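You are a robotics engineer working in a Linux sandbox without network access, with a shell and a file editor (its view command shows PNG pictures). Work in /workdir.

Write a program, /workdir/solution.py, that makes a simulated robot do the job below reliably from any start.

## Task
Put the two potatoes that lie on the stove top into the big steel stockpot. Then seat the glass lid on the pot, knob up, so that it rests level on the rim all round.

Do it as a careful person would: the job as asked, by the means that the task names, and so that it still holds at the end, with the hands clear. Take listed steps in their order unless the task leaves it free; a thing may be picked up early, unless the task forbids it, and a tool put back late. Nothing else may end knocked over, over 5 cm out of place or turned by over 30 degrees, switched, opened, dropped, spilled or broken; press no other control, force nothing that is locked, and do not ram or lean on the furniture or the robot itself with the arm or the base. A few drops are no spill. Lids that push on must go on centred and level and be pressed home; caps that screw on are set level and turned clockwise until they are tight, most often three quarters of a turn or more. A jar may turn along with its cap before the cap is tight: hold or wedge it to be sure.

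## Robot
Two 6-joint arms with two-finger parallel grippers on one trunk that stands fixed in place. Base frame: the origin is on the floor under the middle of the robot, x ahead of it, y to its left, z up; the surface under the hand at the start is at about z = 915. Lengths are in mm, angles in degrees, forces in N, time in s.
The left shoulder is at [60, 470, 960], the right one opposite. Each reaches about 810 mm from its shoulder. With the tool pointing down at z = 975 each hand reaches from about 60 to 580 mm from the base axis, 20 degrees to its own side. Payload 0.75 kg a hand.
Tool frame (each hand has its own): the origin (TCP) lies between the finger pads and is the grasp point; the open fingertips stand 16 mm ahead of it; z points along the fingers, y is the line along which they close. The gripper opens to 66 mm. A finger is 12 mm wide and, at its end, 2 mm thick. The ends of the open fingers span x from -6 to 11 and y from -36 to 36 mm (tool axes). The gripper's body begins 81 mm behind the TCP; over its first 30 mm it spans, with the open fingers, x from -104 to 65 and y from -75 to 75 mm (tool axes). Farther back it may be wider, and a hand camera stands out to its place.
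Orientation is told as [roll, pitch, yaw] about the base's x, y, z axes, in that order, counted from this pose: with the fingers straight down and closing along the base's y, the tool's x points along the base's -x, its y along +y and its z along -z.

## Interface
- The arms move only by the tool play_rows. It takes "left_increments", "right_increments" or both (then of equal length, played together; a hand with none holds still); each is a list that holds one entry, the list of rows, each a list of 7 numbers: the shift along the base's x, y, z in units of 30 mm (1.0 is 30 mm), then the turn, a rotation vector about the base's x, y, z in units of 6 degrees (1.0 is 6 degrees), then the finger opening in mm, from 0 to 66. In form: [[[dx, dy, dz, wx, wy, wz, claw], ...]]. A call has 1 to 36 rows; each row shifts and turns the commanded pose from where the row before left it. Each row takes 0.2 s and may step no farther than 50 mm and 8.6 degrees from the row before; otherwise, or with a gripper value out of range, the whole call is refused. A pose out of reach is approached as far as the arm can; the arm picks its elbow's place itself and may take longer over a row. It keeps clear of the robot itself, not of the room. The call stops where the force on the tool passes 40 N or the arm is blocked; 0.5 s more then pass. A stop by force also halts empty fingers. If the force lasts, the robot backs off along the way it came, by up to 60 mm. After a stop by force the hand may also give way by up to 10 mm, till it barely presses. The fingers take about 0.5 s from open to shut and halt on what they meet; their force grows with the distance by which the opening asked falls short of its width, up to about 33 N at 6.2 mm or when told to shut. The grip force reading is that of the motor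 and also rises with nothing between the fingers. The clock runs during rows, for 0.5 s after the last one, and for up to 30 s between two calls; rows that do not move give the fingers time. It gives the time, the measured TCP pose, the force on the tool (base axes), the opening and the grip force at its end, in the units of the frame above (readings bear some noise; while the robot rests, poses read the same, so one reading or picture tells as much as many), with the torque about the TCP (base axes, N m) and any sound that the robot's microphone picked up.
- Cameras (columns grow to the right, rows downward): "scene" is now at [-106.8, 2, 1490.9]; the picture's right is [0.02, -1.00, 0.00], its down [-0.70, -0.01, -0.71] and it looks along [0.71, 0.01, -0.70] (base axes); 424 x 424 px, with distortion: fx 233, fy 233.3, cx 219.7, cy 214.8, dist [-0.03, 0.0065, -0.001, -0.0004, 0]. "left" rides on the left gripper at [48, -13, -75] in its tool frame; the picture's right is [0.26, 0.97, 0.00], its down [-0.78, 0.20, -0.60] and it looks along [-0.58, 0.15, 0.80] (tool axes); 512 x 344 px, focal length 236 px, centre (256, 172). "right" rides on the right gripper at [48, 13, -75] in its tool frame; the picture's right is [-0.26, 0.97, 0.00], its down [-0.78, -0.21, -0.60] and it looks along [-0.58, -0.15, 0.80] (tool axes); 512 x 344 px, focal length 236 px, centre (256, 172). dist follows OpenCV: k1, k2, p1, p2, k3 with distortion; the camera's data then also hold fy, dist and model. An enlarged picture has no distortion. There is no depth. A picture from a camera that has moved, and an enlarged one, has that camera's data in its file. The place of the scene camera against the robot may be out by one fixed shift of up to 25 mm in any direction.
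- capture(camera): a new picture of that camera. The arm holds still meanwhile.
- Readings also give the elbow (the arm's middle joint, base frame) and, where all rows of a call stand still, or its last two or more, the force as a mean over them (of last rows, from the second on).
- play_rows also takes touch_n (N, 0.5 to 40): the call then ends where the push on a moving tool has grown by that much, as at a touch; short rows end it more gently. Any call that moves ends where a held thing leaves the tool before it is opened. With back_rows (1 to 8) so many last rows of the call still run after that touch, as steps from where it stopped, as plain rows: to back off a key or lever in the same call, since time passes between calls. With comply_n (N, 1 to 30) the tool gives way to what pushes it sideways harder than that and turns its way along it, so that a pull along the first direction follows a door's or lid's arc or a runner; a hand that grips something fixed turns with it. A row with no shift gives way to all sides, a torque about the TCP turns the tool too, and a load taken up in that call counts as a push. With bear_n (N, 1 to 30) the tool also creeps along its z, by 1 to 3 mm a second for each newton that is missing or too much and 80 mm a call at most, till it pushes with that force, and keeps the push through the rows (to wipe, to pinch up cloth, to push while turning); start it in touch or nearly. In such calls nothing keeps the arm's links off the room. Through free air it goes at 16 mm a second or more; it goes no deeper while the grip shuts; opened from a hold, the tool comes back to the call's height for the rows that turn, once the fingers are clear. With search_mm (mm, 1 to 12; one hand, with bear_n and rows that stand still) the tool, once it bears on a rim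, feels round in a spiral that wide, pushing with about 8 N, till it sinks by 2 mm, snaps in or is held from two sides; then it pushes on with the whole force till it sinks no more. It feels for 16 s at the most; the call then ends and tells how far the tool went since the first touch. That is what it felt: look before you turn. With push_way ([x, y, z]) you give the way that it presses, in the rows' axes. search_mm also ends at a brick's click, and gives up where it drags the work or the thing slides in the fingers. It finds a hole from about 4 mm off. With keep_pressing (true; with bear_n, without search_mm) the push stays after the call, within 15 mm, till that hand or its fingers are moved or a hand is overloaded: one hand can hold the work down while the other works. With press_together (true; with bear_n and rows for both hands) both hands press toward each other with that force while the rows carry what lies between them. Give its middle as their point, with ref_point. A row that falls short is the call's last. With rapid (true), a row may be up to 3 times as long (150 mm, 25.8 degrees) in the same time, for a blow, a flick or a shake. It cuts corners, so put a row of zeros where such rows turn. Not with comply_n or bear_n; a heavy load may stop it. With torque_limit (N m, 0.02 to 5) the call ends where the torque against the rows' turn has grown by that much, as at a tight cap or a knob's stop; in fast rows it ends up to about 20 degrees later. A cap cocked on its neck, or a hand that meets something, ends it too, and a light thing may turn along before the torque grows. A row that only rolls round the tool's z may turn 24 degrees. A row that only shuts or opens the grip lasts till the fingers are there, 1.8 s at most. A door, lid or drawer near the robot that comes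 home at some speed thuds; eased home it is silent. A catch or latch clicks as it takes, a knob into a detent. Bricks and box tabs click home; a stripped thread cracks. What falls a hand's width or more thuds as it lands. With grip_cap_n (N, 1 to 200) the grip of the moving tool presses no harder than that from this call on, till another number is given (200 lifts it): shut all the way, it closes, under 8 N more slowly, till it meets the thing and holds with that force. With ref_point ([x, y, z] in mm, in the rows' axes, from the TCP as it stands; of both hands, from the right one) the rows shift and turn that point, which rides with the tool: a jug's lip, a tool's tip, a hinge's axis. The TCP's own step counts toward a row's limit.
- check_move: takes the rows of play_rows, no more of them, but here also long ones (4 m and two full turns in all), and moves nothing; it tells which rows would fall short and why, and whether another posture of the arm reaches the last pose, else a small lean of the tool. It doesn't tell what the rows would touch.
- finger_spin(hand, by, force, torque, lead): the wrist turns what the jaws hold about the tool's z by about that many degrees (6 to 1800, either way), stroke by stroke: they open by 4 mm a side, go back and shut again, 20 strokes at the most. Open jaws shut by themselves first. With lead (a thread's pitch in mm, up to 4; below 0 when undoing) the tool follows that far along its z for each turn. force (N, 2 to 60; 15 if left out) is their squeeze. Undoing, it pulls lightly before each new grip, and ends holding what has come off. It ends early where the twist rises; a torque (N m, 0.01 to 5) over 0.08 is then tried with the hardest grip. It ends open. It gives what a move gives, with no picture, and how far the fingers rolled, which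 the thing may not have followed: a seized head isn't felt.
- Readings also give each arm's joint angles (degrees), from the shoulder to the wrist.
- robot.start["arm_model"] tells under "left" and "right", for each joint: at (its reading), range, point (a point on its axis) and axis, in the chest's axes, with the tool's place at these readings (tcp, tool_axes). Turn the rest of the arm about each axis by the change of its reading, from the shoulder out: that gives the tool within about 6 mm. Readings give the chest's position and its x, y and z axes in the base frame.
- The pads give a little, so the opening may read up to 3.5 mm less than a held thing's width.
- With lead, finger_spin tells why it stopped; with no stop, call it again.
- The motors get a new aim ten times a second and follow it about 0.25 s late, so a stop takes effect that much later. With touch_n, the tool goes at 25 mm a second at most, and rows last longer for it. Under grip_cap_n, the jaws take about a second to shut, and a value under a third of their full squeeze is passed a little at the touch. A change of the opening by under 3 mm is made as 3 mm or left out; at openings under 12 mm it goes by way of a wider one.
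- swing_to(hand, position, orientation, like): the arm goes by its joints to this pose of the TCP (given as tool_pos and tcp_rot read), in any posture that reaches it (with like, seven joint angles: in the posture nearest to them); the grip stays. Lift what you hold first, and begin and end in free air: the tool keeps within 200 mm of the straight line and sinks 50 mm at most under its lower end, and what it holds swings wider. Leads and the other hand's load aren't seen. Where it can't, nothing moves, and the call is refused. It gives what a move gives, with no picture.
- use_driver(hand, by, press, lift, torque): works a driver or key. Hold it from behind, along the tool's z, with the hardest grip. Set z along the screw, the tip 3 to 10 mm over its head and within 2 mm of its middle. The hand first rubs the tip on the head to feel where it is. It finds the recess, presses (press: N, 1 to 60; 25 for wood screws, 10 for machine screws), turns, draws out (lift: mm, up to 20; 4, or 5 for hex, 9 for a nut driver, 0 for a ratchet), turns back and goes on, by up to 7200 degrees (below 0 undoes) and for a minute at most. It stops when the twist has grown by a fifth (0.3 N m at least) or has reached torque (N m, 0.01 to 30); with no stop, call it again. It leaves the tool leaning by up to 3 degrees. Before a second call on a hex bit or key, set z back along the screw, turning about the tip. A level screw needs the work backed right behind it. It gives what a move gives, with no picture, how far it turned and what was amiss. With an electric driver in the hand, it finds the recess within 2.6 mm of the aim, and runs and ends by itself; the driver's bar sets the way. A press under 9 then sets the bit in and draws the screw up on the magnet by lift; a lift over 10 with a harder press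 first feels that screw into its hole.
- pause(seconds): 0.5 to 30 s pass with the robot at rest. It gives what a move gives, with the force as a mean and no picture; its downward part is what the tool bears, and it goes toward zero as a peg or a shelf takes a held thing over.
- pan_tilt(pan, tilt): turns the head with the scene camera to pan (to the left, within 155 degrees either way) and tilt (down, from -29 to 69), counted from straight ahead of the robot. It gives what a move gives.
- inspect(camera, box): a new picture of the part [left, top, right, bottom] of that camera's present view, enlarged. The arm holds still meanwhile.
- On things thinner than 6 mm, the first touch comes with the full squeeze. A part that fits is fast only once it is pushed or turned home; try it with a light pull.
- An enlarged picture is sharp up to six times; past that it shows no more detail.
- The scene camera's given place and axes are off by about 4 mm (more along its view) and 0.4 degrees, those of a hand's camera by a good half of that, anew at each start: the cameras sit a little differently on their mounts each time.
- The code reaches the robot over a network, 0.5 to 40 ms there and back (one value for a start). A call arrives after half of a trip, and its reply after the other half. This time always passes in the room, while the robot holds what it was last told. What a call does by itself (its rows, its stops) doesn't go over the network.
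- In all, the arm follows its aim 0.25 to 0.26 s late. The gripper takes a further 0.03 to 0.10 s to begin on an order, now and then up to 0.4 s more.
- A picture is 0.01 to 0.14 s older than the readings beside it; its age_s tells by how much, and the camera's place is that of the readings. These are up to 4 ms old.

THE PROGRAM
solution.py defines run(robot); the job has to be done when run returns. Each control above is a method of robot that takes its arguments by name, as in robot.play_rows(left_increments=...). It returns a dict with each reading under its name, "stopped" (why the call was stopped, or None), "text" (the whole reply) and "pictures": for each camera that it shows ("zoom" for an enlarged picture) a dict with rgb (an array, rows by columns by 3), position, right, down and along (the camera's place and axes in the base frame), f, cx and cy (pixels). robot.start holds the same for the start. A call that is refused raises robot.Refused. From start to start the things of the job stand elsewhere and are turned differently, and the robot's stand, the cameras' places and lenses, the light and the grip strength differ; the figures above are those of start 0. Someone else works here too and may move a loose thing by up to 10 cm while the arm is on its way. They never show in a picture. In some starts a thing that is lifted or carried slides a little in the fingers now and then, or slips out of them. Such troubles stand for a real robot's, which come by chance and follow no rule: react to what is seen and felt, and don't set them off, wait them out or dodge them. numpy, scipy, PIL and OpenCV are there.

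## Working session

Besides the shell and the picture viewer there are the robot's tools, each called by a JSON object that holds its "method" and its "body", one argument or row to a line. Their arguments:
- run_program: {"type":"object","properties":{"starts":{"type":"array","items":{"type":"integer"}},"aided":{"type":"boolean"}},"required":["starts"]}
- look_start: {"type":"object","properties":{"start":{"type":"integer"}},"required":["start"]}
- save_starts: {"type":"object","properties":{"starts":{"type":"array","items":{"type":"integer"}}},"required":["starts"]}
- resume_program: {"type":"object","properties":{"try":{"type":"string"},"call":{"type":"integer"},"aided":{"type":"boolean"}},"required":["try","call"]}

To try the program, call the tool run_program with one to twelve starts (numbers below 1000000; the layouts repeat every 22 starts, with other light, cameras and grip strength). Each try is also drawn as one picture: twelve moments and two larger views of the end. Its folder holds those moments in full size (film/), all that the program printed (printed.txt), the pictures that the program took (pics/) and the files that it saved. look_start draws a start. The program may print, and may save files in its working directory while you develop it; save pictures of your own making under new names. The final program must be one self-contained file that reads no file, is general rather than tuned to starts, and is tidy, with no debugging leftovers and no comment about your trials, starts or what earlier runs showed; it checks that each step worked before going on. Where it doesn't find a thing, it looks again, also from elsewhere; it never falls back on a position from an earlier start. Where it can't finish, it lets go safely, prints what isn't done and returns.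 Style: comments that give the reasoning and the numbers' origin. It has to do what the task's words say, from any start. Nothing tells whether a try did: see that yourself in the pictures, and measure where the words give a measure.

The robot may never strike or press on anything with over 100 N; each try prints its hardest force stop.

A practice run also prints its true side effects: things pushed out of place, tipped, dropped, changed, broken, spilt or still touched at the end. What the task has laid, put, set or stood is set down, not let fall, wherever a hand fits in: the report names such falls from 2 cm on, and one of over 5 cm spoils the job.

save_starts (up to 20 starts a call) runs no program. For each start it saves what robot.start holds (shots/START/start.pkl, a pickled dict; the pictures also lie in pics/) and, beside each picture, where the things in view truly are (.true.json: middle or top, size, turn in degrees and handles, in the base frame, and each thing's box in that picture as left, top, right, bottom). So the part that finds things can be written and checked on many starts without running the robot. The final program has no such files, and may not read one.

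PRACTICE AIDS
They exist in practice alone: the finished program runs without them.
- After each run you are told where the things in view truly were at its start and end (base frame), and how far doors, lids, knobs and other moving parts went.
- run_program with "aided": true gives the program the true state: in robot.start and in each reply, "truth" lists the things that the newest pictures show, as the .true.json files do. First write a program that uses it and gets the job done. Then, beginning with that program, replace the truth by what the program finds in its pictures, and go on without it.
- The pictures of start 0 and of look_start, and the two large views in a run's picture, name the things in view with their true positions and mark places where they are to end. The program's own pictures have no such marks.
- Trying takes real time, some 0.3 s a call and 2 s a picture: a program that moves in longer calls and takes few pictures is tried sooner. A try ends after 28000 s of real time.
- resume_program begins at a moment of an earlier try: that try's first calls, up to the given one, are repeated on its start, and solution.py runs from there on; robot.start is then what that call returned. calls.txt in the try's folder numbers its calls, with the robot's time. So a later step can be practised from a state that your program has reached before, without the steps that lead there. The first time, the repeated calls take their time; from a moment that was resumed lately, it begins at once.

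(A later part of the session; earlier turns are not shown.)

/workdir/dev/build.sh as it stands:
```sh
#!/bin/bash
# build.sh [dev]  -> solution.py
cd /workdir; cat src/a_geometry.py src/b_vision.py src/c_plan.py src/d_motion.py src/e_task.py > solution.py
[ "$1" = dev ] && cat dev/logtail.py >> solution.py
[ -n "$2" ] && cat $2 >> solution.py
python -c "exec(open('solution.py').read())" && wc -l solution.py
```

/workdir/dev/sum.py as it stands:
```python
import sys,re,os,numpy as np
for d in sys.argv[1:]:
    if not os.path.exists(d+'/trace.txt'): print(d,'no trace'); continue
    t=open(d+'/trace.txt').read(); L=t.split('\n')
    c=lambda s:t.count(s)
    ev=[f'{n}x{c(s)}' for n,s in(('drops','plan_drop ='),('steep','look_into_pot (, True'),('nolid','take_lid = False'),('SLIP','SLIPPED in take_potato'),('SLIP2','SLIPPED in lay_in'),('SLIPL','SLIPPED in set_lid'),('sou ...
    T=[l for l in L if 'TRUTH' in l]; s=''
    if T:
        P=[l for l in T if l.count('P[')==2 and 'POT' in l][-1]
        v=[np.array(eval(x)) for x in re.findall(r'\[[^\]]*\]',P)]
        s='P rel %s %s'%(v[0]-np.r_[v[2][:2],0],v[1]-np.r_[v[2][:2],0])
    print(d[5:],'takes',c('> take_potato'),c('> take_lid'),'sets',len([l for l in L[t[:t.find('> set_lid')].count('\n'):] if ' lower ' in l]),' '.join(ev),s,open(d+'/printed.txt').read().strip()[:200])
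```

```bash
cd /workdir; cp -r src dev/src_042; python dev/sum.py runs/042*; grep -l "REFUSED\|OUT OF REACH" runs/042*/trace.txt; grep -h "REFUSED\|OUT OF REACH" runs/042*/trace.txt | cut -c1-200 | head
```

```text
042_start1 takes 2 3 sets 4 dropsx2 stopx2 handonx1 putbackx1 P rel [ 64  18 944] [  5  72 942] 
042_start16 takes 2 2 sets 3 dropsx2 stopx1 P rel [ 62  14 945] [  8  67 941] 
042_start2008 takes 2 3 sets 6 dropsx2 SLIPLx1 stopx3 P rel [ 14  68 944] [ 69  11 941] 
042_start3 takes 2 2 sets 3 dropsx2 stopx2 P rel [ 24  69 945] [ 69  14 940] 
042_start4007 takes 2 2 sets 3 dropsx2 P rel [ 64  15 944] [ 18  68 941] 
042_start4009 takes 2 3 sets 3 dropsx2 nolidx1 stopx2 P rel [ 56 -15 944] [ 15  52 941] 
042_start5 takes 2 2 sets 3 dropsx2 stopx6 P rel [ 51 -24 944] [  8  43 941] 
042_start5017 takes 2 3 sets 2 dropsx2 steepx2 nolidx1 P rel [ 68   7 944] [ 13  71 941] 
042_start5022 takes 2 3 sets 3 dropsx2 SLIPLx1 stopx1 P rel [ 66  -1 945] [ 10  63 941] 
042_start6 takes 2 2 sets 3 dropsx2 P rel [ 73   3 944] [ 23  52 941] 
042_start6008 takes 2 4 sets 2 dropsx2 SLIPLx2 stopx2 P rel [ 54 -24 944] [ 15  49 941] 
```

```bash
cd /workdir; dev/build.sh; cp solution.py dev/solution_clean_043.py; grep -n "truth\|print(\|open(" solution.py; python -m pyflakes solution.py 2>&1 | head; awk 'length>115' solution.py | wc -l
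```

```text
1407 solution.py
1406:        print(f"Not done: {' and '.join(job.to_do)} ({reason}).")
python3.13: No module named pyflakes
0
```

{"method": "run_program", "body": {
  "starts": [5027,5028,5029,5030,5031,5032,5033,5034,5035,5036,5037]
}}

```text
start 5027: the program ran to its end; ended at 188 s after 177 calls; force stops 0; side effects: none; picture: runs/043_start5027/film.png
truly, at the start (base frame, mm): potato middle [545.0, -308.0, 936.0], turned 162.0 degrees; stockpot middle [500.0, -37.0, 978.0], turned 90.0 degrees; potato middle [418.0, -244.0, 939.0], turned -25.0 degrees; stockpot lid middle [480.0, 203.0, 940.0], turned 0.0 degrees; oven mitt middle [530.0, -515.0, 943.0]; vent fan button middle [587.0, -365.0, 1432.0], slid to -0.0 (shut 0.0, open 3.0); cooktop light button middle [587.0, -303.0, 1432.0], slid to -0.0 (shut 0.0, open 3.0); utensil unit top drawer middle [550.0, 529.0, 805.0], slid to 0.0 (shut 0.0, open 400.0)
truly, at the end (base frame, mm): stockpot middle [501.0, -36.0, 978.0], turned 90.0 degrees; stockpot lid middle [500.0, -36.0, 1065.0], turned -20.0 degrees; oven mitt middle [530.0, -515.0, 943.0]; vent fan button middle [587.0, -365.0, 1432.0], slid to -0.0 (shut 0.0, open 3.0); cooktop light button middle [587.0, -303.0, 1432.0], slid to -0.0 (shut 0.0, open 3.0)
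truly, parts that move: vent fan button slides from 0 (shut) to 3 (open) mm: -0 at the start, -0 to -0 on the way, -0 at the end; cooktop light button slides from 0 (shut) to 3 (open) mm: -0 at the start, -0 to -0 on the way, -0 at the end; utensil unit top drawer slides from 0 (shut) to 400 (open) mm: 0 at the start, 0 to 0 on the way, 0 at the end; microwave start button slides from 0 (shut) to 3 (open) mm: -0 at the start, -0 to -0 on the way, -0 at the end; microwave stop button slides from 0 (shut) to 3 (open) mm: -0 at the start, -0 to -0 on the way, -0 at the end; oven door turns from 0 (shut) to 88 (open) degrees: -0 at the start, -0 to -0 on the way, -0 at the end; oven knob turns from 0 (shut) to 300 (open) degrees: 0 at the start, 0 to 0 on the way, 0 at the end; back left burner knob turns from 0 (shut) to 270 (open) degrees: 0 at the start, 0 to 0 on the way, 0 at the end

start 5028: the program ran to its end; ended at 164 s after 153 calls; force stops 0; side effects: none; picture: runs/043_start5028/film.png
truly, at the start (base frame, mm): potato middle [489.0, -255.0, 936.0], turned -79.0 degrees; stockpot middle [530.0, -30.0, 978.0], turned 90.0 degrees; potato middle [344.0, -206.0, 939.0], turned -67.0 degrees; stockpot lid middle [443.0, 263.0, 940.0], turned 82.0 degrees; oven mitt middle [480.0, -465.0, 943.0]; vent fan button middle [537.0, -315.0, 1432.0], slid to -0.0 (shut 0.0, open 3.0); utensil unit top drawer middle [500.0, 579.0, 805.0], slid to 0.0 (shut 0.0, open 400.0); cooktop light button middle [537.0, -253.0, 1432.0], slid to -0.0 (shut 0.0, open 3.0)
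truly, at the end (base frame, mm): stockpot middle [530.0, -30.0, 978.0], turned 90.0 degrees; stockpot lid middle [528.0, -30.0, 1065.0], turned 59.0 degrees; oven mitt middle [480.0, -465.0, 943.0]; vent fan button middle [537.0, -315.0, 1432.0], slid to -0.0 (shut 0.0, open 3.0); cooktop light button middle [537.0, -253.0, 1432.0], slid to -0.0 (shut 0.0, open 3.0)
truly, parts that move: vent fan button slides from 0 (shut) to 3 (open) mm: -0 at the start, -0 to -0 on the way, -0 at the end; utensil unit top drawer slides from 0 (shut) to 400 (open) mm: 0 at the start, 0 to 0 on the way, 0 at the end; cooktop light button slides from 0 (shut) to 3 (open) mm: -0 at the start, -0 to -0 on the way, -0 at the end; oven door turns from 0 (shut) to 88 (open) degrees: -0 at the start, -0 to -0 on the way, -0 at the end; oven knob turns from 0 (shut) to 300 (open) degrees: 0 at the start, 0 to 0 on the way, 0 at the end; back left burner knob turns from 0 (shut) to 270 (open) degrees: 0 at the start, 0 to 0 on the way, 0 at the end; back right burner knob turns from 0 (shut) to 270 (open) degrees: 0 at the start, 0 to 0 on the way, 0 at the end; microwave turntable turns from 0 (shut) to 360 (open) degrees: 0 at the start, 0 to 0 on the way, 0 at the end

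start 5029: the program ran to its end; ended at 174 s after 168 calls; force stops 0; side effects: none; picture: runs/043_start5029/film.png
truly, at the start (base frame, mm): potato middle [600.0, -278.0, 936.0], turned -2.0 degrees; stockpot middle [543.0, -80.0, 978.0], turned 90.0 degrees; potato middle [544.0, -363.0, 939.0], turned -3.0 degrees; stockpot lid middle [591.0, 220.0, 940.0], turned -162.0 degrees; oven mitt middle [530.0, -515.0, 943.0]; vent fan button middle [587.0, -365.0, 1432.0], slid to -0.0 (shut 0.0, open 3.0); cooktop light button middle [587.0, -303.0, 1432.0], slid to -0.0 (shut 0.0, open 3.0); utensil unit top drawer middle [550.0, 529.0, 805.0], slid to 0.0 (shut 0.0, open 400.0)
truly, at the end (base frame, mm): stockpot middle [548.0, -75.0, 978.0], turned 90.0 degrees; stockpot lid middle [548.0, -75.0, 1065.0], turned 170.0 degrees; oven mitt middle [530.0, -515.0, 943.0]; vent fan button middle [587.0, -365.0, 1432.0], slid to -0.0 (shut 0.0, open 3.0); cooktop light button middle [587.0, -303.0, 1432.0], slid to -0.0 (shut 0.0, open 3.0)
truly, parts that move: vent fan button slides from 0 (shut) to 3 (open) mm: -0 at the start, -0 to -0 on the way, -0 at the end; cooktop light button slides from 0 (shut) to 3 (open) mm: -0 at the start, -0 to -0 on the way, -0 at the end; utensil unit top drawer slides from 0 (shut) to 400 (open) mm: 0 at the start, 0 to 0 on the way, 0 at the end; front right burner knob turns from 0 (shut) to 270 (open) degrees: 0 at the start, 0 to 0 on the way, 0 at the end; back right burner knob turns from 0 (shut) to 270 (open) degrees: 0 at the start, 0 to 0 on the way, 0 at the end; microwave stop button slides from 0 (shut) to 3 (open) mm: -0 at the start, -0 to -0 on the way, -0 at the end; microwave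 start button slides from 0 (shut) to 3 (open) mm: -0 at the start, -0 to -0 on the way, -0 at the end; oven knob turns from 0 (shut) to 300 (open) degrees: 0 at the start, 0 to 0 on the way, 0 at the end

start 5030: the program ran to its end; ended at 170 s after 166 calls; force stops 0; side effects: none; picture: runs/043_start5030/film.png
truly, at the start (base frame, mm): potato middle [638.0, -278.0, 936.0], turned -2.0 degrees; stockpot middle [540.0, -87.0, 978.0], turned 171.0 degrees; potato middle [462.0, -287.0, 939.0], turned 108.0 degrees; stockpot lid middle [595.0, 202.0, 940.0], turned -173.0 degrees; oven mitt middle [530.0, -515.0, 943.0]; vent fan button middle [587.0, -365.0, 1432.0], slid to -0.0 (shut 0.0, open 3.0); cooktop light button middle [587.0, -303.0, 1432.0], slid to -0.0 (shut 0.0, open 3.0); utensil unit top drawer middle [550.0, 529.0, 805.0], slid to 0.0 (shut 0.0, open 400.0)
truly, at the end (base frame, mm): stockpot middle [545.0, -86.0, 978.0], turned 171.0 degrees; stockpot lid middle [546.0, -88.0, 1065.0], turned 157.0 degrees; oven mitt middle [530.0, -515.0, 943.0]; vent fan button middle [587.0, -365.0, 1432.0], slid to -0.0 (shut 0.0, open 3.0); cooktop light button middle [587.0, -303.0, 1432.0], slid to -0.0 (shut 0.0, open 3.0)
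truly, parts that move: vent fan button slides from 0 (shut) to 3 (open) mm: -0 at the start, -0 to -0 on the way, -0 at the end; cooktop light button slides from 0 (shut) to 3 (open) mm: -0 at the start, -0 to -0 on the way, -0 at the end; utensil unit top drawer slides from 0 (shut) to 400 (open) mm: 0 at the start, 0 to 0 on the way, 0 at the end; front right burner knob turns from 0 (shut) to 270 (open) degrees: 0 at the start, 0 to 0 on the way, 0 at the end; back right burner knob turns from 0 (shut) to 270 (open) degrees: 0 at the start, 0 to 0 on the way, 0 at the end; microwave start button slides from 0 (shut) to 3 (open) mm: -0 at the start, -0 to -0 on the way, -0 at the end; microwave stop button slides from 0 (shut) to 3 (open) mm: -0 at the start, -0 to -0 on the way, -0 at the end; oven knob turns from 0 (shut) to 300 (open) degrees: 0 at the start, 0 to 0 on the way, 0 at the end

start 5031: the program ran to its end; ended at 184 s after 175 calls; force stops 0; side effects: none; picture: runs/043_start5031/film.png
truly, at the start (base frame, mm): potato middle [619.0, -228.0, 936.0], turned -2.0 degrees; stockpot middle [447.0, -29.0, 978.0], turned 159.0 degrees; potato middle [423.0, -272.0, 939.0], turned 59.0 degrees; stockpot lid middle [525.0, 279.0, 940.0], turned 93.0 degrees; oven mitt middle [480.0, -465.0, 943.0]; vent fan button middle [537.0, -315.0, 1432.0], slid to -0.0 (shut 0.0, open 3.0); utensil unit top drawer middle [500.0, 579.0, 805.0], slid to 0.0 (shut 0.0, open 400.0); cooktop light button middle [537.0, -253.0, 1432.0], slid to -0.0 (shut 0.0, open 3.0); microwave stop button middle [537.0, -315.0, 1497.0], slid to -0.0 (shut 0.0, open 3.0)
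truly, at the end (base frame, mm): stockpot middle [448.0, -29.0, 978.0], turned 159.0 degrees; stockpot lid middle [448.0, -29.0, 1065.0], turned 65.0 degrees; oven mitt middle [480.0, -465.0, 943.0]; vent fan button middle [537.0, -315.0, 1432.0], slid to -0.0 (shut 0.0, open 3.0); cooktop light button middle [537.0, -253.0, 1432.0], slid to -0.0 (shut 0.0, open 3.0); microwave stop button middle [537.0, -315.0, 1497.0], slid to -0.0 (shut 0.0, open 3.0)
truly, parts that move: vent fan button slides from 0 (shut) to 3 (open) mm: -0 at the start, -0 to -0 on the way, -0 at the end; utensil unit top drawer slides from 0 (shut) to 400 (open) mm: 0 at the start, 0 to 0 on the way, 0 at the end; cooktop light button slides from 0 (shut) to 3 (open) mm: -0 at the start, -0 to -0 on the way, -0 at the end; microwave stop button slides from 0 (shut) to 3 (open) mm: -0 at the start, -0 to -0 on the way, -0 at the end; front right burner knob turns from 0 (shut) to 270 (open) degrees: 0 at the start, 0 to 0 on the way, 0 at the end; back right burner knob turns from 0 (shut) to 270 (open) degrees: 0 at the start, 0 to 0 on the way, 0 at the end; microwave start button slides from 0 (shut) to 3 (open) mm: -0 at the start, -0 to -0 on the way, -0 at the end; oven knob turns from 0 (shut) to 300 (open) degrees: 0 at the start, 0 to 0 on the way, 0 at the end

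start 5032: the program ran to its end; ended at 170 s after 154 calls; force stops 0; side effects: none; picture: runs/043_start5032/film.png
truly, at the start (base frame, mm): potato middle [593.0, -261.0, 936.0], turned 65.0 degrees; stockpot middle [541.0, -30.0, 978.0], turned 90.0 degrees; potato middle [382.0, -158.0, 939.0], turned -179.0 degrees; stockpot lid middle [521.0, 210.0, 940.0], turned 0.0 degrees; oven mitt middle [530.0, -465.0, 943.0]; vent fan button middle [587.0, -315.0, 1432.0], slid to -0.0 (shut 0.0, open 3.0); utensil unit top drawer middle [550.0, 579.0, 805.0], slid to 0.0 (shut 0.0, open 400.0)
truly, at the end (base frame, mm): stockpot middle [543.0, -29.0, 978.0], turned 90.0 degrees; stockpot lid middle [541.0, -29.0, 1065.0], turned -20.0 degrees; oven mitt middle [530.0, -465.0, 943.0]; vent fan button middle [587.0, -315.0, 1432.0], slid to -0.0 (shut 0.0, open 3.0)
truly, parts that move: vent fan button slides from 0 (shut) to 3 (open) mm: -0 at the start, -0 to -0 on the way, -0 at the end; utensil unit top drawer slides from 0 (shut) to 400 (open) mm: 0 at the start, 0 to 0 on the way, 0 at the end; cooktop light button slides from 0 (shut) to 3 (open) mm: -0 at the start, -0 to -0 on the way, -0 at the end; oven door turns from 0 (shut) to 88 (open) degrees: -0 at the start, -0 to -0 on the way, -0 at the end; oven knob turns from 0 (shut) to 300 (open) degrees: 0 at the start, 0 to 0 on the way, 0 at the end; back right burner knob turns from 0 (shut) to 270 (open) degrees: 0 at the start, 0 to 0 on the way, 0 at the end; back left burner knob turns from 0 (shut) to 270 (open) degrees: 0 at the start, 0 to 0 on the way, 0 at the end; front right burner knob turns from 0 (shut) to 270 (open) degrees: 0 at the start, 0 to 0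 on the way, 0 at the end

start 5033: the program ran to its end; ended at 145 s after 144 calls; force stops 0; side effects: none; picture: runs/043_start5033/film.png
truly, at the start (base frame, mm): potato middle [427.0, -257.0, 936.0], turned -118.0 degrees; stockpot middle [391.0, -10.0, 978.0], turned 176.0 degrees; potato middle [311.0, -265.0, 939.0], turned -102.0 degrees; stockpot lid middle [454.0, 243.0, 940.0], turned 3.0 degrees; oven mitt middle [480.0, -465.0, 943.0]; vent fan button middle [537.0, -315.0, 1432.0], slid to -0.0 (shut 0.0, open 3.0); utensil unit top drawer middle [500.0, 579.0, 805.0], slid to 0.0 (shut 0.0, open 400.0); cooktop light button middle [537.0, -253.0, 1432.0], slid to -0.0 (shut 0.0, open 3.0); microwave stop button middle [537.0, -315.0, 1497.0], slid to -0.0 (shut 0.0, open 3.0)
truly, at the end (base frame, mm): stockpot middle [391.0, -10.0, 978.0], turned 176.0 degrees; stockpot lid middle [390.0, -9.0, 1065.0], turned -22.0 degrees; oven mitt middle [480.0, -465.0, 943.0]; vent fan button middle [537.0, -315.0, 1432.0], slid to -0.0 (shut 0.0, open 3.0); cooktop light button middle [537.0, -253.0, 1432.0], slid to -0.0 (shut 0.0, open 3.0); microwave stop button middle [537.0, -315.0, 1497.0], slid to -0.0 (shut 0.0, open 3.0)
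truly, parts that move: vent fan button slides from 0 (shut) to 3 (open) mm: -0 at the start, -0 to -0 on the way, -0 at the end; utensil unit top drawer slides from 0 (shut) to 400 (open) mm: 0 at the start, 0 to 0 on the way, 0 at the end; cooktop light button slides from 0 (shut) to 3 (open) mm: -0 at the start, -0 to -0 on the way, -0 at the end; microwave stop button slides from 0 (shut) to 3 (open) mm: -0 at the start, -0 to -0 on the way, -0 at the end; microwave start button slides from 0 (shut) to 3 (open) mm: -0 at the start, -0 to -0 on the way, -0 at the end; oven door turns from 0 (shut) to 88 (open) degrees: -0 at the start, -0 to -0 on the way, -0 at the end; oven knob turns from 0 (shut) to 300 (open) degrees: 0 at the start, 0 to 0 on the way, 0 at the end; back right burner knob turns from 0 (shut) to 270 (open) degrees: 0 at the start, 0 to 0 on the way, 0 at the end

start 5034: the program ran to its end; ended at 138 s after 121 calls; force stops 0; side effects: none; picture: runs/043_start5034/film.png
truly, at the start (base frame, mm): potato middle [581.0, -278.0, 936.0], turned -2.0 degrees; stockpot middle [438.0, -46.0, 978.0], turned 7.0 degrees; potato middle [399.0, -325.0, 939.0], turned -94.0 degrees; stockpot lid middle [479.0, 223.0, 940.0], turned -78.0 degrees; oven mitt middle [480.0, -515.0, 943.0]; vent fan button middle [537.0, -365.0, 1432.0], slid to -0.0 (shut 0.0, open 3.0); cooktop light button middle [537.0, -303.0, 1432.0], slid to -0.0 (shut 0.0, open 3.0); utensil unit top drawer middle [500.0, 529.0, 805.0], slid to 0.0 (shut 0.0, open 400.0)
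truly, at the end (base frame, mm): stockpot middle [438.0, -46.0, 978.0], turned 7.0 degrees; stockpot lid middle [438.0, -46.0, 1065.0], turned -101.0 degrees; oven mitt middle [480.0, -515.0, 943.0]; vent fan button middle [537.0, -365.0, 1432.0], slid to -0.0 (shut 0.0, open 3.0); cooktop light button middle [537.0, -303.0, 1432.0], slid to -0.0 (shut 0.0, open 3.0); utensil unit top drawer middle [500.0, 529.0, 805.0], slid to 0.0 (shut 0.0, open 400.0)
truly, parts that move: vent fan button slides from 0 (shut) to 3 (open) mm: -0 at the start, -0 to -0 on the way, -0 at the end; cooktop light button slides from 0 (shut) to 3 (open) mm: -0 at the start, -0 to -0 on the way, -0 at the end; utensil unit top drawer slides from 0 (shut) to 400 (open) mm: 0 at the start, 0 to 0 on the way, 0 at the end; front right burner knob turns from 0 (shut) to 270 (open) degrees: 0 at the start, 0 to 0 on the way, 0 at the end; back right burner knob turns from 0 (shut) to 270 (open) degrees: 0 at the start, 0 to 0 on the way, 0 at the end; oven knob turns from 0 (shut) to 300 (open) degrees: 0 at the start, 0 to 0 on the way, 0 at the end; back left burner knob turns from 0 (shut) to 270 (open) degrees: 0 at the start, 0 to 0 on the way, 0 at the end; microwave turntable turns from 0 (shut) to 360 (open) degrees: 0 at the start, 0 to 0 on the way, 0 at the end

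start 5035: the program ran to its end; ended at 164 s after 149 calls; force stops 0; side effects: none; picture: runs/043_start5035/film.png
truly, at the start (base frame, mm): potato middle [498.0, -355.0, 936.0], turned 1.0 degrees; stockpot middle [450.0, -63.0, 978.0], turned 90.0 degrees; potato middle [340.0, -328.0, 939.0], turned -61.0 degrees; stockpot lid middle [430.0, 177.0, 940.0], turned 0.0 degrees; cooktop light button middle [537.0, -353.0, 1432.0], slid to -0.0 (shut 0.0, open 3.0); vent fan button middle [537.0, -415.0, 1432.0], slid to -0.0 (shut 0.0, open 3.0); utensil unit top drawer middle [500.0, 479.0, 805.0], slid to 0.0 (shut 0.0, open 400.0); sandwich bags box middle [680.0, 640.0, 985.0], turned -70.0 degrees
truly, at the end (base frame, mm): stockpot middle [449.0, -63.0, 978.0], turned 90.0 degrees; stockpot lid middle [449.0, -63.0, 1065.0], turned -18.0 degrees; oven mitt middle [480.0, -565.0, 943.0]; vent fan button middle [537.0, -415.0, 1432.0], slid to -0.0 (shut 0.0, open 3.0); cooktop light button middle [537.0, -353.0, 1432.0], slid to -0.0 (shut 0.0, open 3.0); utensil unit top drawer middle [500.0, 479.0, 805.0], slid to 0.0 (shut 0.0, open 400.0)
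truly, parts that move: cooktop light button slides from 0 (shut) to 3 (open) mm: -0 at the start, -0 to -0 on the way, -0 at the end; vent fan button slides from 0 (shut) to 3 (open) mm: -0 at the start, -0 to -0 on the way, -0 at the end; utensil unit top drawer slides from 0 (shut) to 400 (open) mm: 0 at the start, 0 to 0 on the way, 0 at the end; oven door turns from 0 (shut) to 88 (open) degrees: -0 at the start, -0 to -0 on the way, -0 at the end; oven knob turns from 0 (shut) to 300 (open) degrees: 0 at the start, 0 to 0 on the way, 0 at the end; back left burner knob turns from 0 (shut) to 270 (open) degrees: 0 at the start, 0 to 0 on the way, 0 at the end; microwave turntable turns from 0 (shut) to 360 (open) degrees: 0 at the start, 0 to 0 on the way, 0 at the end; front left burner knob turns from 0 (shut) to 270 (open) degrees: 0 at the start, 0 to 0 on the way, 0 at the end

start 5036: the program ran to its end; ended at 138 s after 127 calls; force stops 0; side effects: none; picture: runs/043_start5036/film.png
truly, at the start (base frame, mm): potato middle [547.0, -339.0, 936.0], turned 149.0 degrees; stockpot middle [367.0, -80.0, 978.0], turned 90.0 degrees; potato middle [345.0, -346.0, 939.0], turned 3.0 degrees; stockpot lid middle [393.0, 219.0, 940.0], turned 164.0 degrees; oven mitt middle [480.0, -515.0, 943.0]; vent fan button middle [537.0, -365.0, 1432.0], slid to -0.0 (shut 0.0, open 3.0); cooktop light button middle [537.0, -303.0, 1432.0], slid to -0.0 (shut 0.0, open 3.0); utensil unit top drawer middle [500.0, 529.0, 805.0], slid to 0.0 (shut 0.0, open 400.0); microwave stop button middle [537.0, -365.0, 1497.0], slid to -0.0 (shut 0.0, open 3.0); microwave start button middle [537.0, -303.0, 1497.0], slid to -0.0 (shut 0.0, open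 3.0)
truly, at the end (base frame, mm): stockpot middle [367.0, -80.0, 978.0], turned 90.0 degrees; stockpot lid middle [368.0, -78.0, 1065.0], turned 141.0 degrees; oven mitt middle [480.0, -515.0, 943.0]; vent fan button middle [537.0, -365.0, 1432.0], slid to -0.0 (shut 0.0, open 3.0); cooktop light button middle [537.0, -303.0, 1432.0], slid to -0.0 (shut 0.0, open 3.0); microwave stop button middle [537.0, -365.0, 1497.0], slid to -0.0 (shut 0.0, open 3.0); microwave start button middle [537.0, -303.0, 1497.0], slid to -0.0 (shut 0.0, open 3.0)
truly, parts that move: vent fan button slides from 0 (shut) to 3 (open) mm: -0 at the start, -0 to -0 on the way, -0 at the end; cooktop light button slides from 0 (shut) to 3 (open) mm: -0 at the start, -0 to -0 on the way, -0 at the end; utensil unit top drawer slides from 0 (shut) to 400 (open) mm: 0 at the start, 0 to 0 on the way, 0 at the end; microwave stop button slides from 0 (shut) to 3 (open) mm: -0 at the start, -0 to -0 on the way, -0 at the end; microwave start button slides from 0 (shut) to 3 (open) mm: -0 at the start, -0 to -0 on the way, -0 at the end; oven knob turns from 0 (shut) to 300 (open) degrees: 0 at the start, 0 to 0 on the way, 0 at the end; back right burner knob turns from 0 (shut) to 270 (open) degrees: 0 at the start, 0 to 0 on the way, 0 at the end; oven door turns from 0 (shut) to 88 (open) degrees: -0 at the start, -0 to -0 on the way, -0 at the end

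start 5037: the program ran to its end; ended at 145 s after 128 calls; force stops 0; side effects: none; picture: runs/043_start5037/film.png
truly, at the start (base frame, mm): stockpot middle [416.0, -30.0, 978.0], turned 90.0 degrees; potato middle [464.0, -266.0, 939.0], turned 132.0 degrees; stockpot lid middle [397.0, 242.0, 940.0], turned -178.0 degrees; oven mitt middle [530.0, -465.0, 943.0]; vent fan button middle [587.0, -315.0, 1432.0], slid to -0.0 (shut 0.0, open 3.0); utensil unit top drawer middle [550.0, 579.0, 805.0], slid to 0.0 (shut 0.0, open 400.0)
truly, at the end (base frame, mm): stockpot middle [416.0, -30.0, 978.0], turned 90.0 degrees; stockpot lid middle [414.0, -29.0, 1065.0], turned 161.0 degrees; oven mitt middle [530.0, -465.0, 943.0]; vent fan button middle [587.0, -315.0, 1432.0], slid to -0.0 (shut 0.0, open 3.0)
truly, parts that move: vent fan button slides from 0 (shut) to 3 (open) mm: -0 at the start, -0 to -0 on the way, -0 at the end; utensil unit top drawer slides from 0 (shut) to 400 (open) mm: 0 at the start, 0 to 0 on the way, 0 at the end; cooktop light button slides from 0 (shut) to 3 (open) mm: -0 at the start, -0 to -0 on the way, -0 at the end; front right burner knob turns from 0 (shut) to 270 (open) degrees: 0 at the start, 0 to 0 on the way, 0 at the end; back right burner knob turns from 0 (shut) to 270 (open) degrees: 0 at the start, 0 to 0 on the way, 0 at the end; microwave start button slides from 0 (shut) to 3 (open) mm: -0 at the start, -0 to -0 on the way, -0 at the end; microwave stop button slides from 0 (shut) to 3 (open) mm: -0 at the start, -0 to -0 on the way, -0 at the end; oven knob turns from 0 (shut) to 300 (open) degrees: 0 at the start, 0 to 0 on the way, 0 at the end
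```

```bash
cd /workdir; cat runs/043*/printed.txt; ls runs/043_start5037 runs/043_start5037/film; ls runs/043_start5037/pics | tr '\n' ' '; head -5 runs/043_start5037/calls.txt | cut -c1-200; cat dev/mont.py
```

```text
runs/043_start5037:
calls.txt
film
film.png
pics
printed.txt
solution.py

runs/043_start5037/film:
00_0s.png
01_13s.png
02_25s.png
03_42s.png
04_56s.png
05_67s.png
06_78s.png
07_89s.png
08_101s.png
09_121s.png
10_135s.png
11_145s.png
000_left.json 000_left.png 000_right.json 000_right.png 000_scene.json 000_scene.png 003_zoom.json 003_zoom.png 004_zoom.json 004_zoom.png 005_zoom.json 005_zoom.png 008_zoom.json 008_zoom.png 009_right.json 009_right.png 013_right.json 013_right.png 017_right.json 017_right.png 019_right.json 019_right.png 025_zoom.json 025_zoom.png 042_right.json 042_right.png 044_zoom.json 044_zoom.png 045_zoom.json 045_zoom.png 046_zoom.json 046_zoom.png 049_right.json 049_right.png 053_zoom.json 053_zoom.png 054_right.json 054_right.png 058_right.json 058_right.png 064_right.json 064_right.png 068_right.json 068_right.png 079_zoom.json 079_zoom.png 096_right.json 096_right.png 099_zoom.json 099_zoom.png 100_zoom.json 100_zoom.png 101_zoom.json 101_zoom.png 102_zoom.json 102_zoom.png 103_zoom.json 103_zoom.png 107_zoom.json 107_zoom.png 108_left.json 108_left.png 110_left.json 110_left.png 112_left.json 112_left.png 122_zoom.json 122_zoom.png 128_zoom.json 128_zoom.png 131_zoom.json 131_zoom.png 142_zoom.json 142_zoom.png 149_zoom.json 149_zoom.png 150_zoom.json 150_zoom.png 151_zoom.json 151_zoom.png 1 1.1 s swing_to
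2 2.1 s swing_to
3 2.1 s inspect
4 2.2 s inspect
5 2.3 s inspect
import sys,cv2,numpy as np
def mont(files,out,cols=3,scale=1.0,gamma=1.0,label=True):
    ims=[cv2.imread(f) if isinstance(f,str) else f for f in files]
    ims=[cv2.resize(i,None,fx=scale,fy=scale,interpolation=cv2.INTER_AREA if scale<1 else cv2.INTER_CUBIC) for i in ims]
    H=max(i.shape[0] for i in ims);W=max(i.shape[1] for i in ims)
    rows=(len(ims)+cols-1)//cols
    M=np.zeros((rows*H,cols*W,3),np.uint8)
    for k,i in enumerate(ims):
        if gamma!=1: i=(255*(i/255.)**gamma).astype(np.uint8)
        i=np.ascontiguousarray(i)
        if label and isinstance(files[k],str): cv2.putText(i,files[k].split('/')[-1][:-4],(4,14),0,.45,(0,255,255),1)
        M[k//cols*H:k//cols*H+i.shape[0],k%cols*W:k%cols*W+i.shape[1]]=i
    cv2.imwrite(out,M)
if __name__=='__main__':
    mont(sys.argv[4:],'/workdir/dev/v.png',int(sys.argv[1]),float(sys.argv[2]),float(sys.argv[3]))
```

View /workdir/runs/043_start5037/film.png

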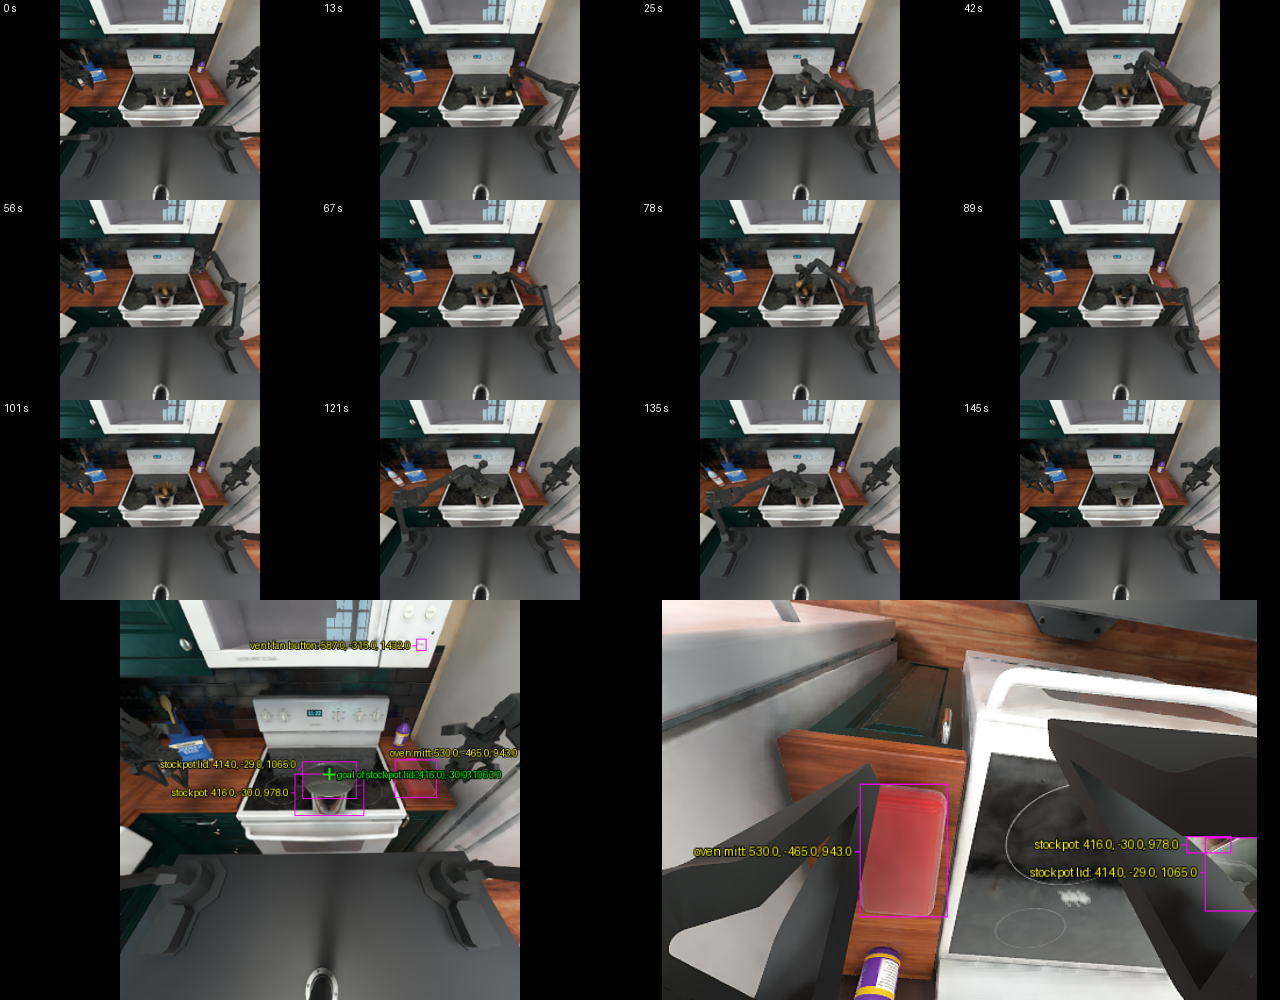

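```bash
cd /workdir; cat > dev/check.py <<'E'
# check.py runs/0NN* -> dev/v.png: last right-hand look before the lid + last zoom of each run
import sys,glob,cv2,numpy as np,os
ims=[]
for d in sys.argv[1:]:
    P=sorted(glob.glob(d+'/pics/*.png'),key=lambda f:int(os.path.basename(f).split('_')[0]))[3:]
    k=[f.split('_')[-1][:-4] for f in P]
    # the look into the pot is the last right picture followed by >=4 zooms before the first lid grasp
    first_left=k.index('left') if 'left' in k else len(k)
    c=[i for i in range(first_left) if k[i]=='right' and k[i+1:i+5]==['zoom']*4]
    # later right pictures belong to the lid: take the last before the first picture of the left hand
    a=cv2.imread(P[c[-1]])[:300,106:406]; b=cv2.resize(cv2.imread(P[-1]),(300,300),interpolation=cv2.INTER_AREA)
    im=np.hstack([cv2.resize(x,(200,200),interpolation=cv2.INTER_AREA) for x in(a,b)]); im=(255*(im/255.)**.7).astype(np.uint8)
    cv2.putText(im,d.split('start')[-1],(3,14),0,.5,(0,255,255),1); ims.append(im)
while len(ims)%3: ims.append(0*ims[0])
cv2.imwrite('dev/v.png',np.vstack([np.hstack(ims[i:i+3]) for i in range(0,len(ims),3)]))
E
python dev/check.py runs/043*
```

```text
(no output)
```

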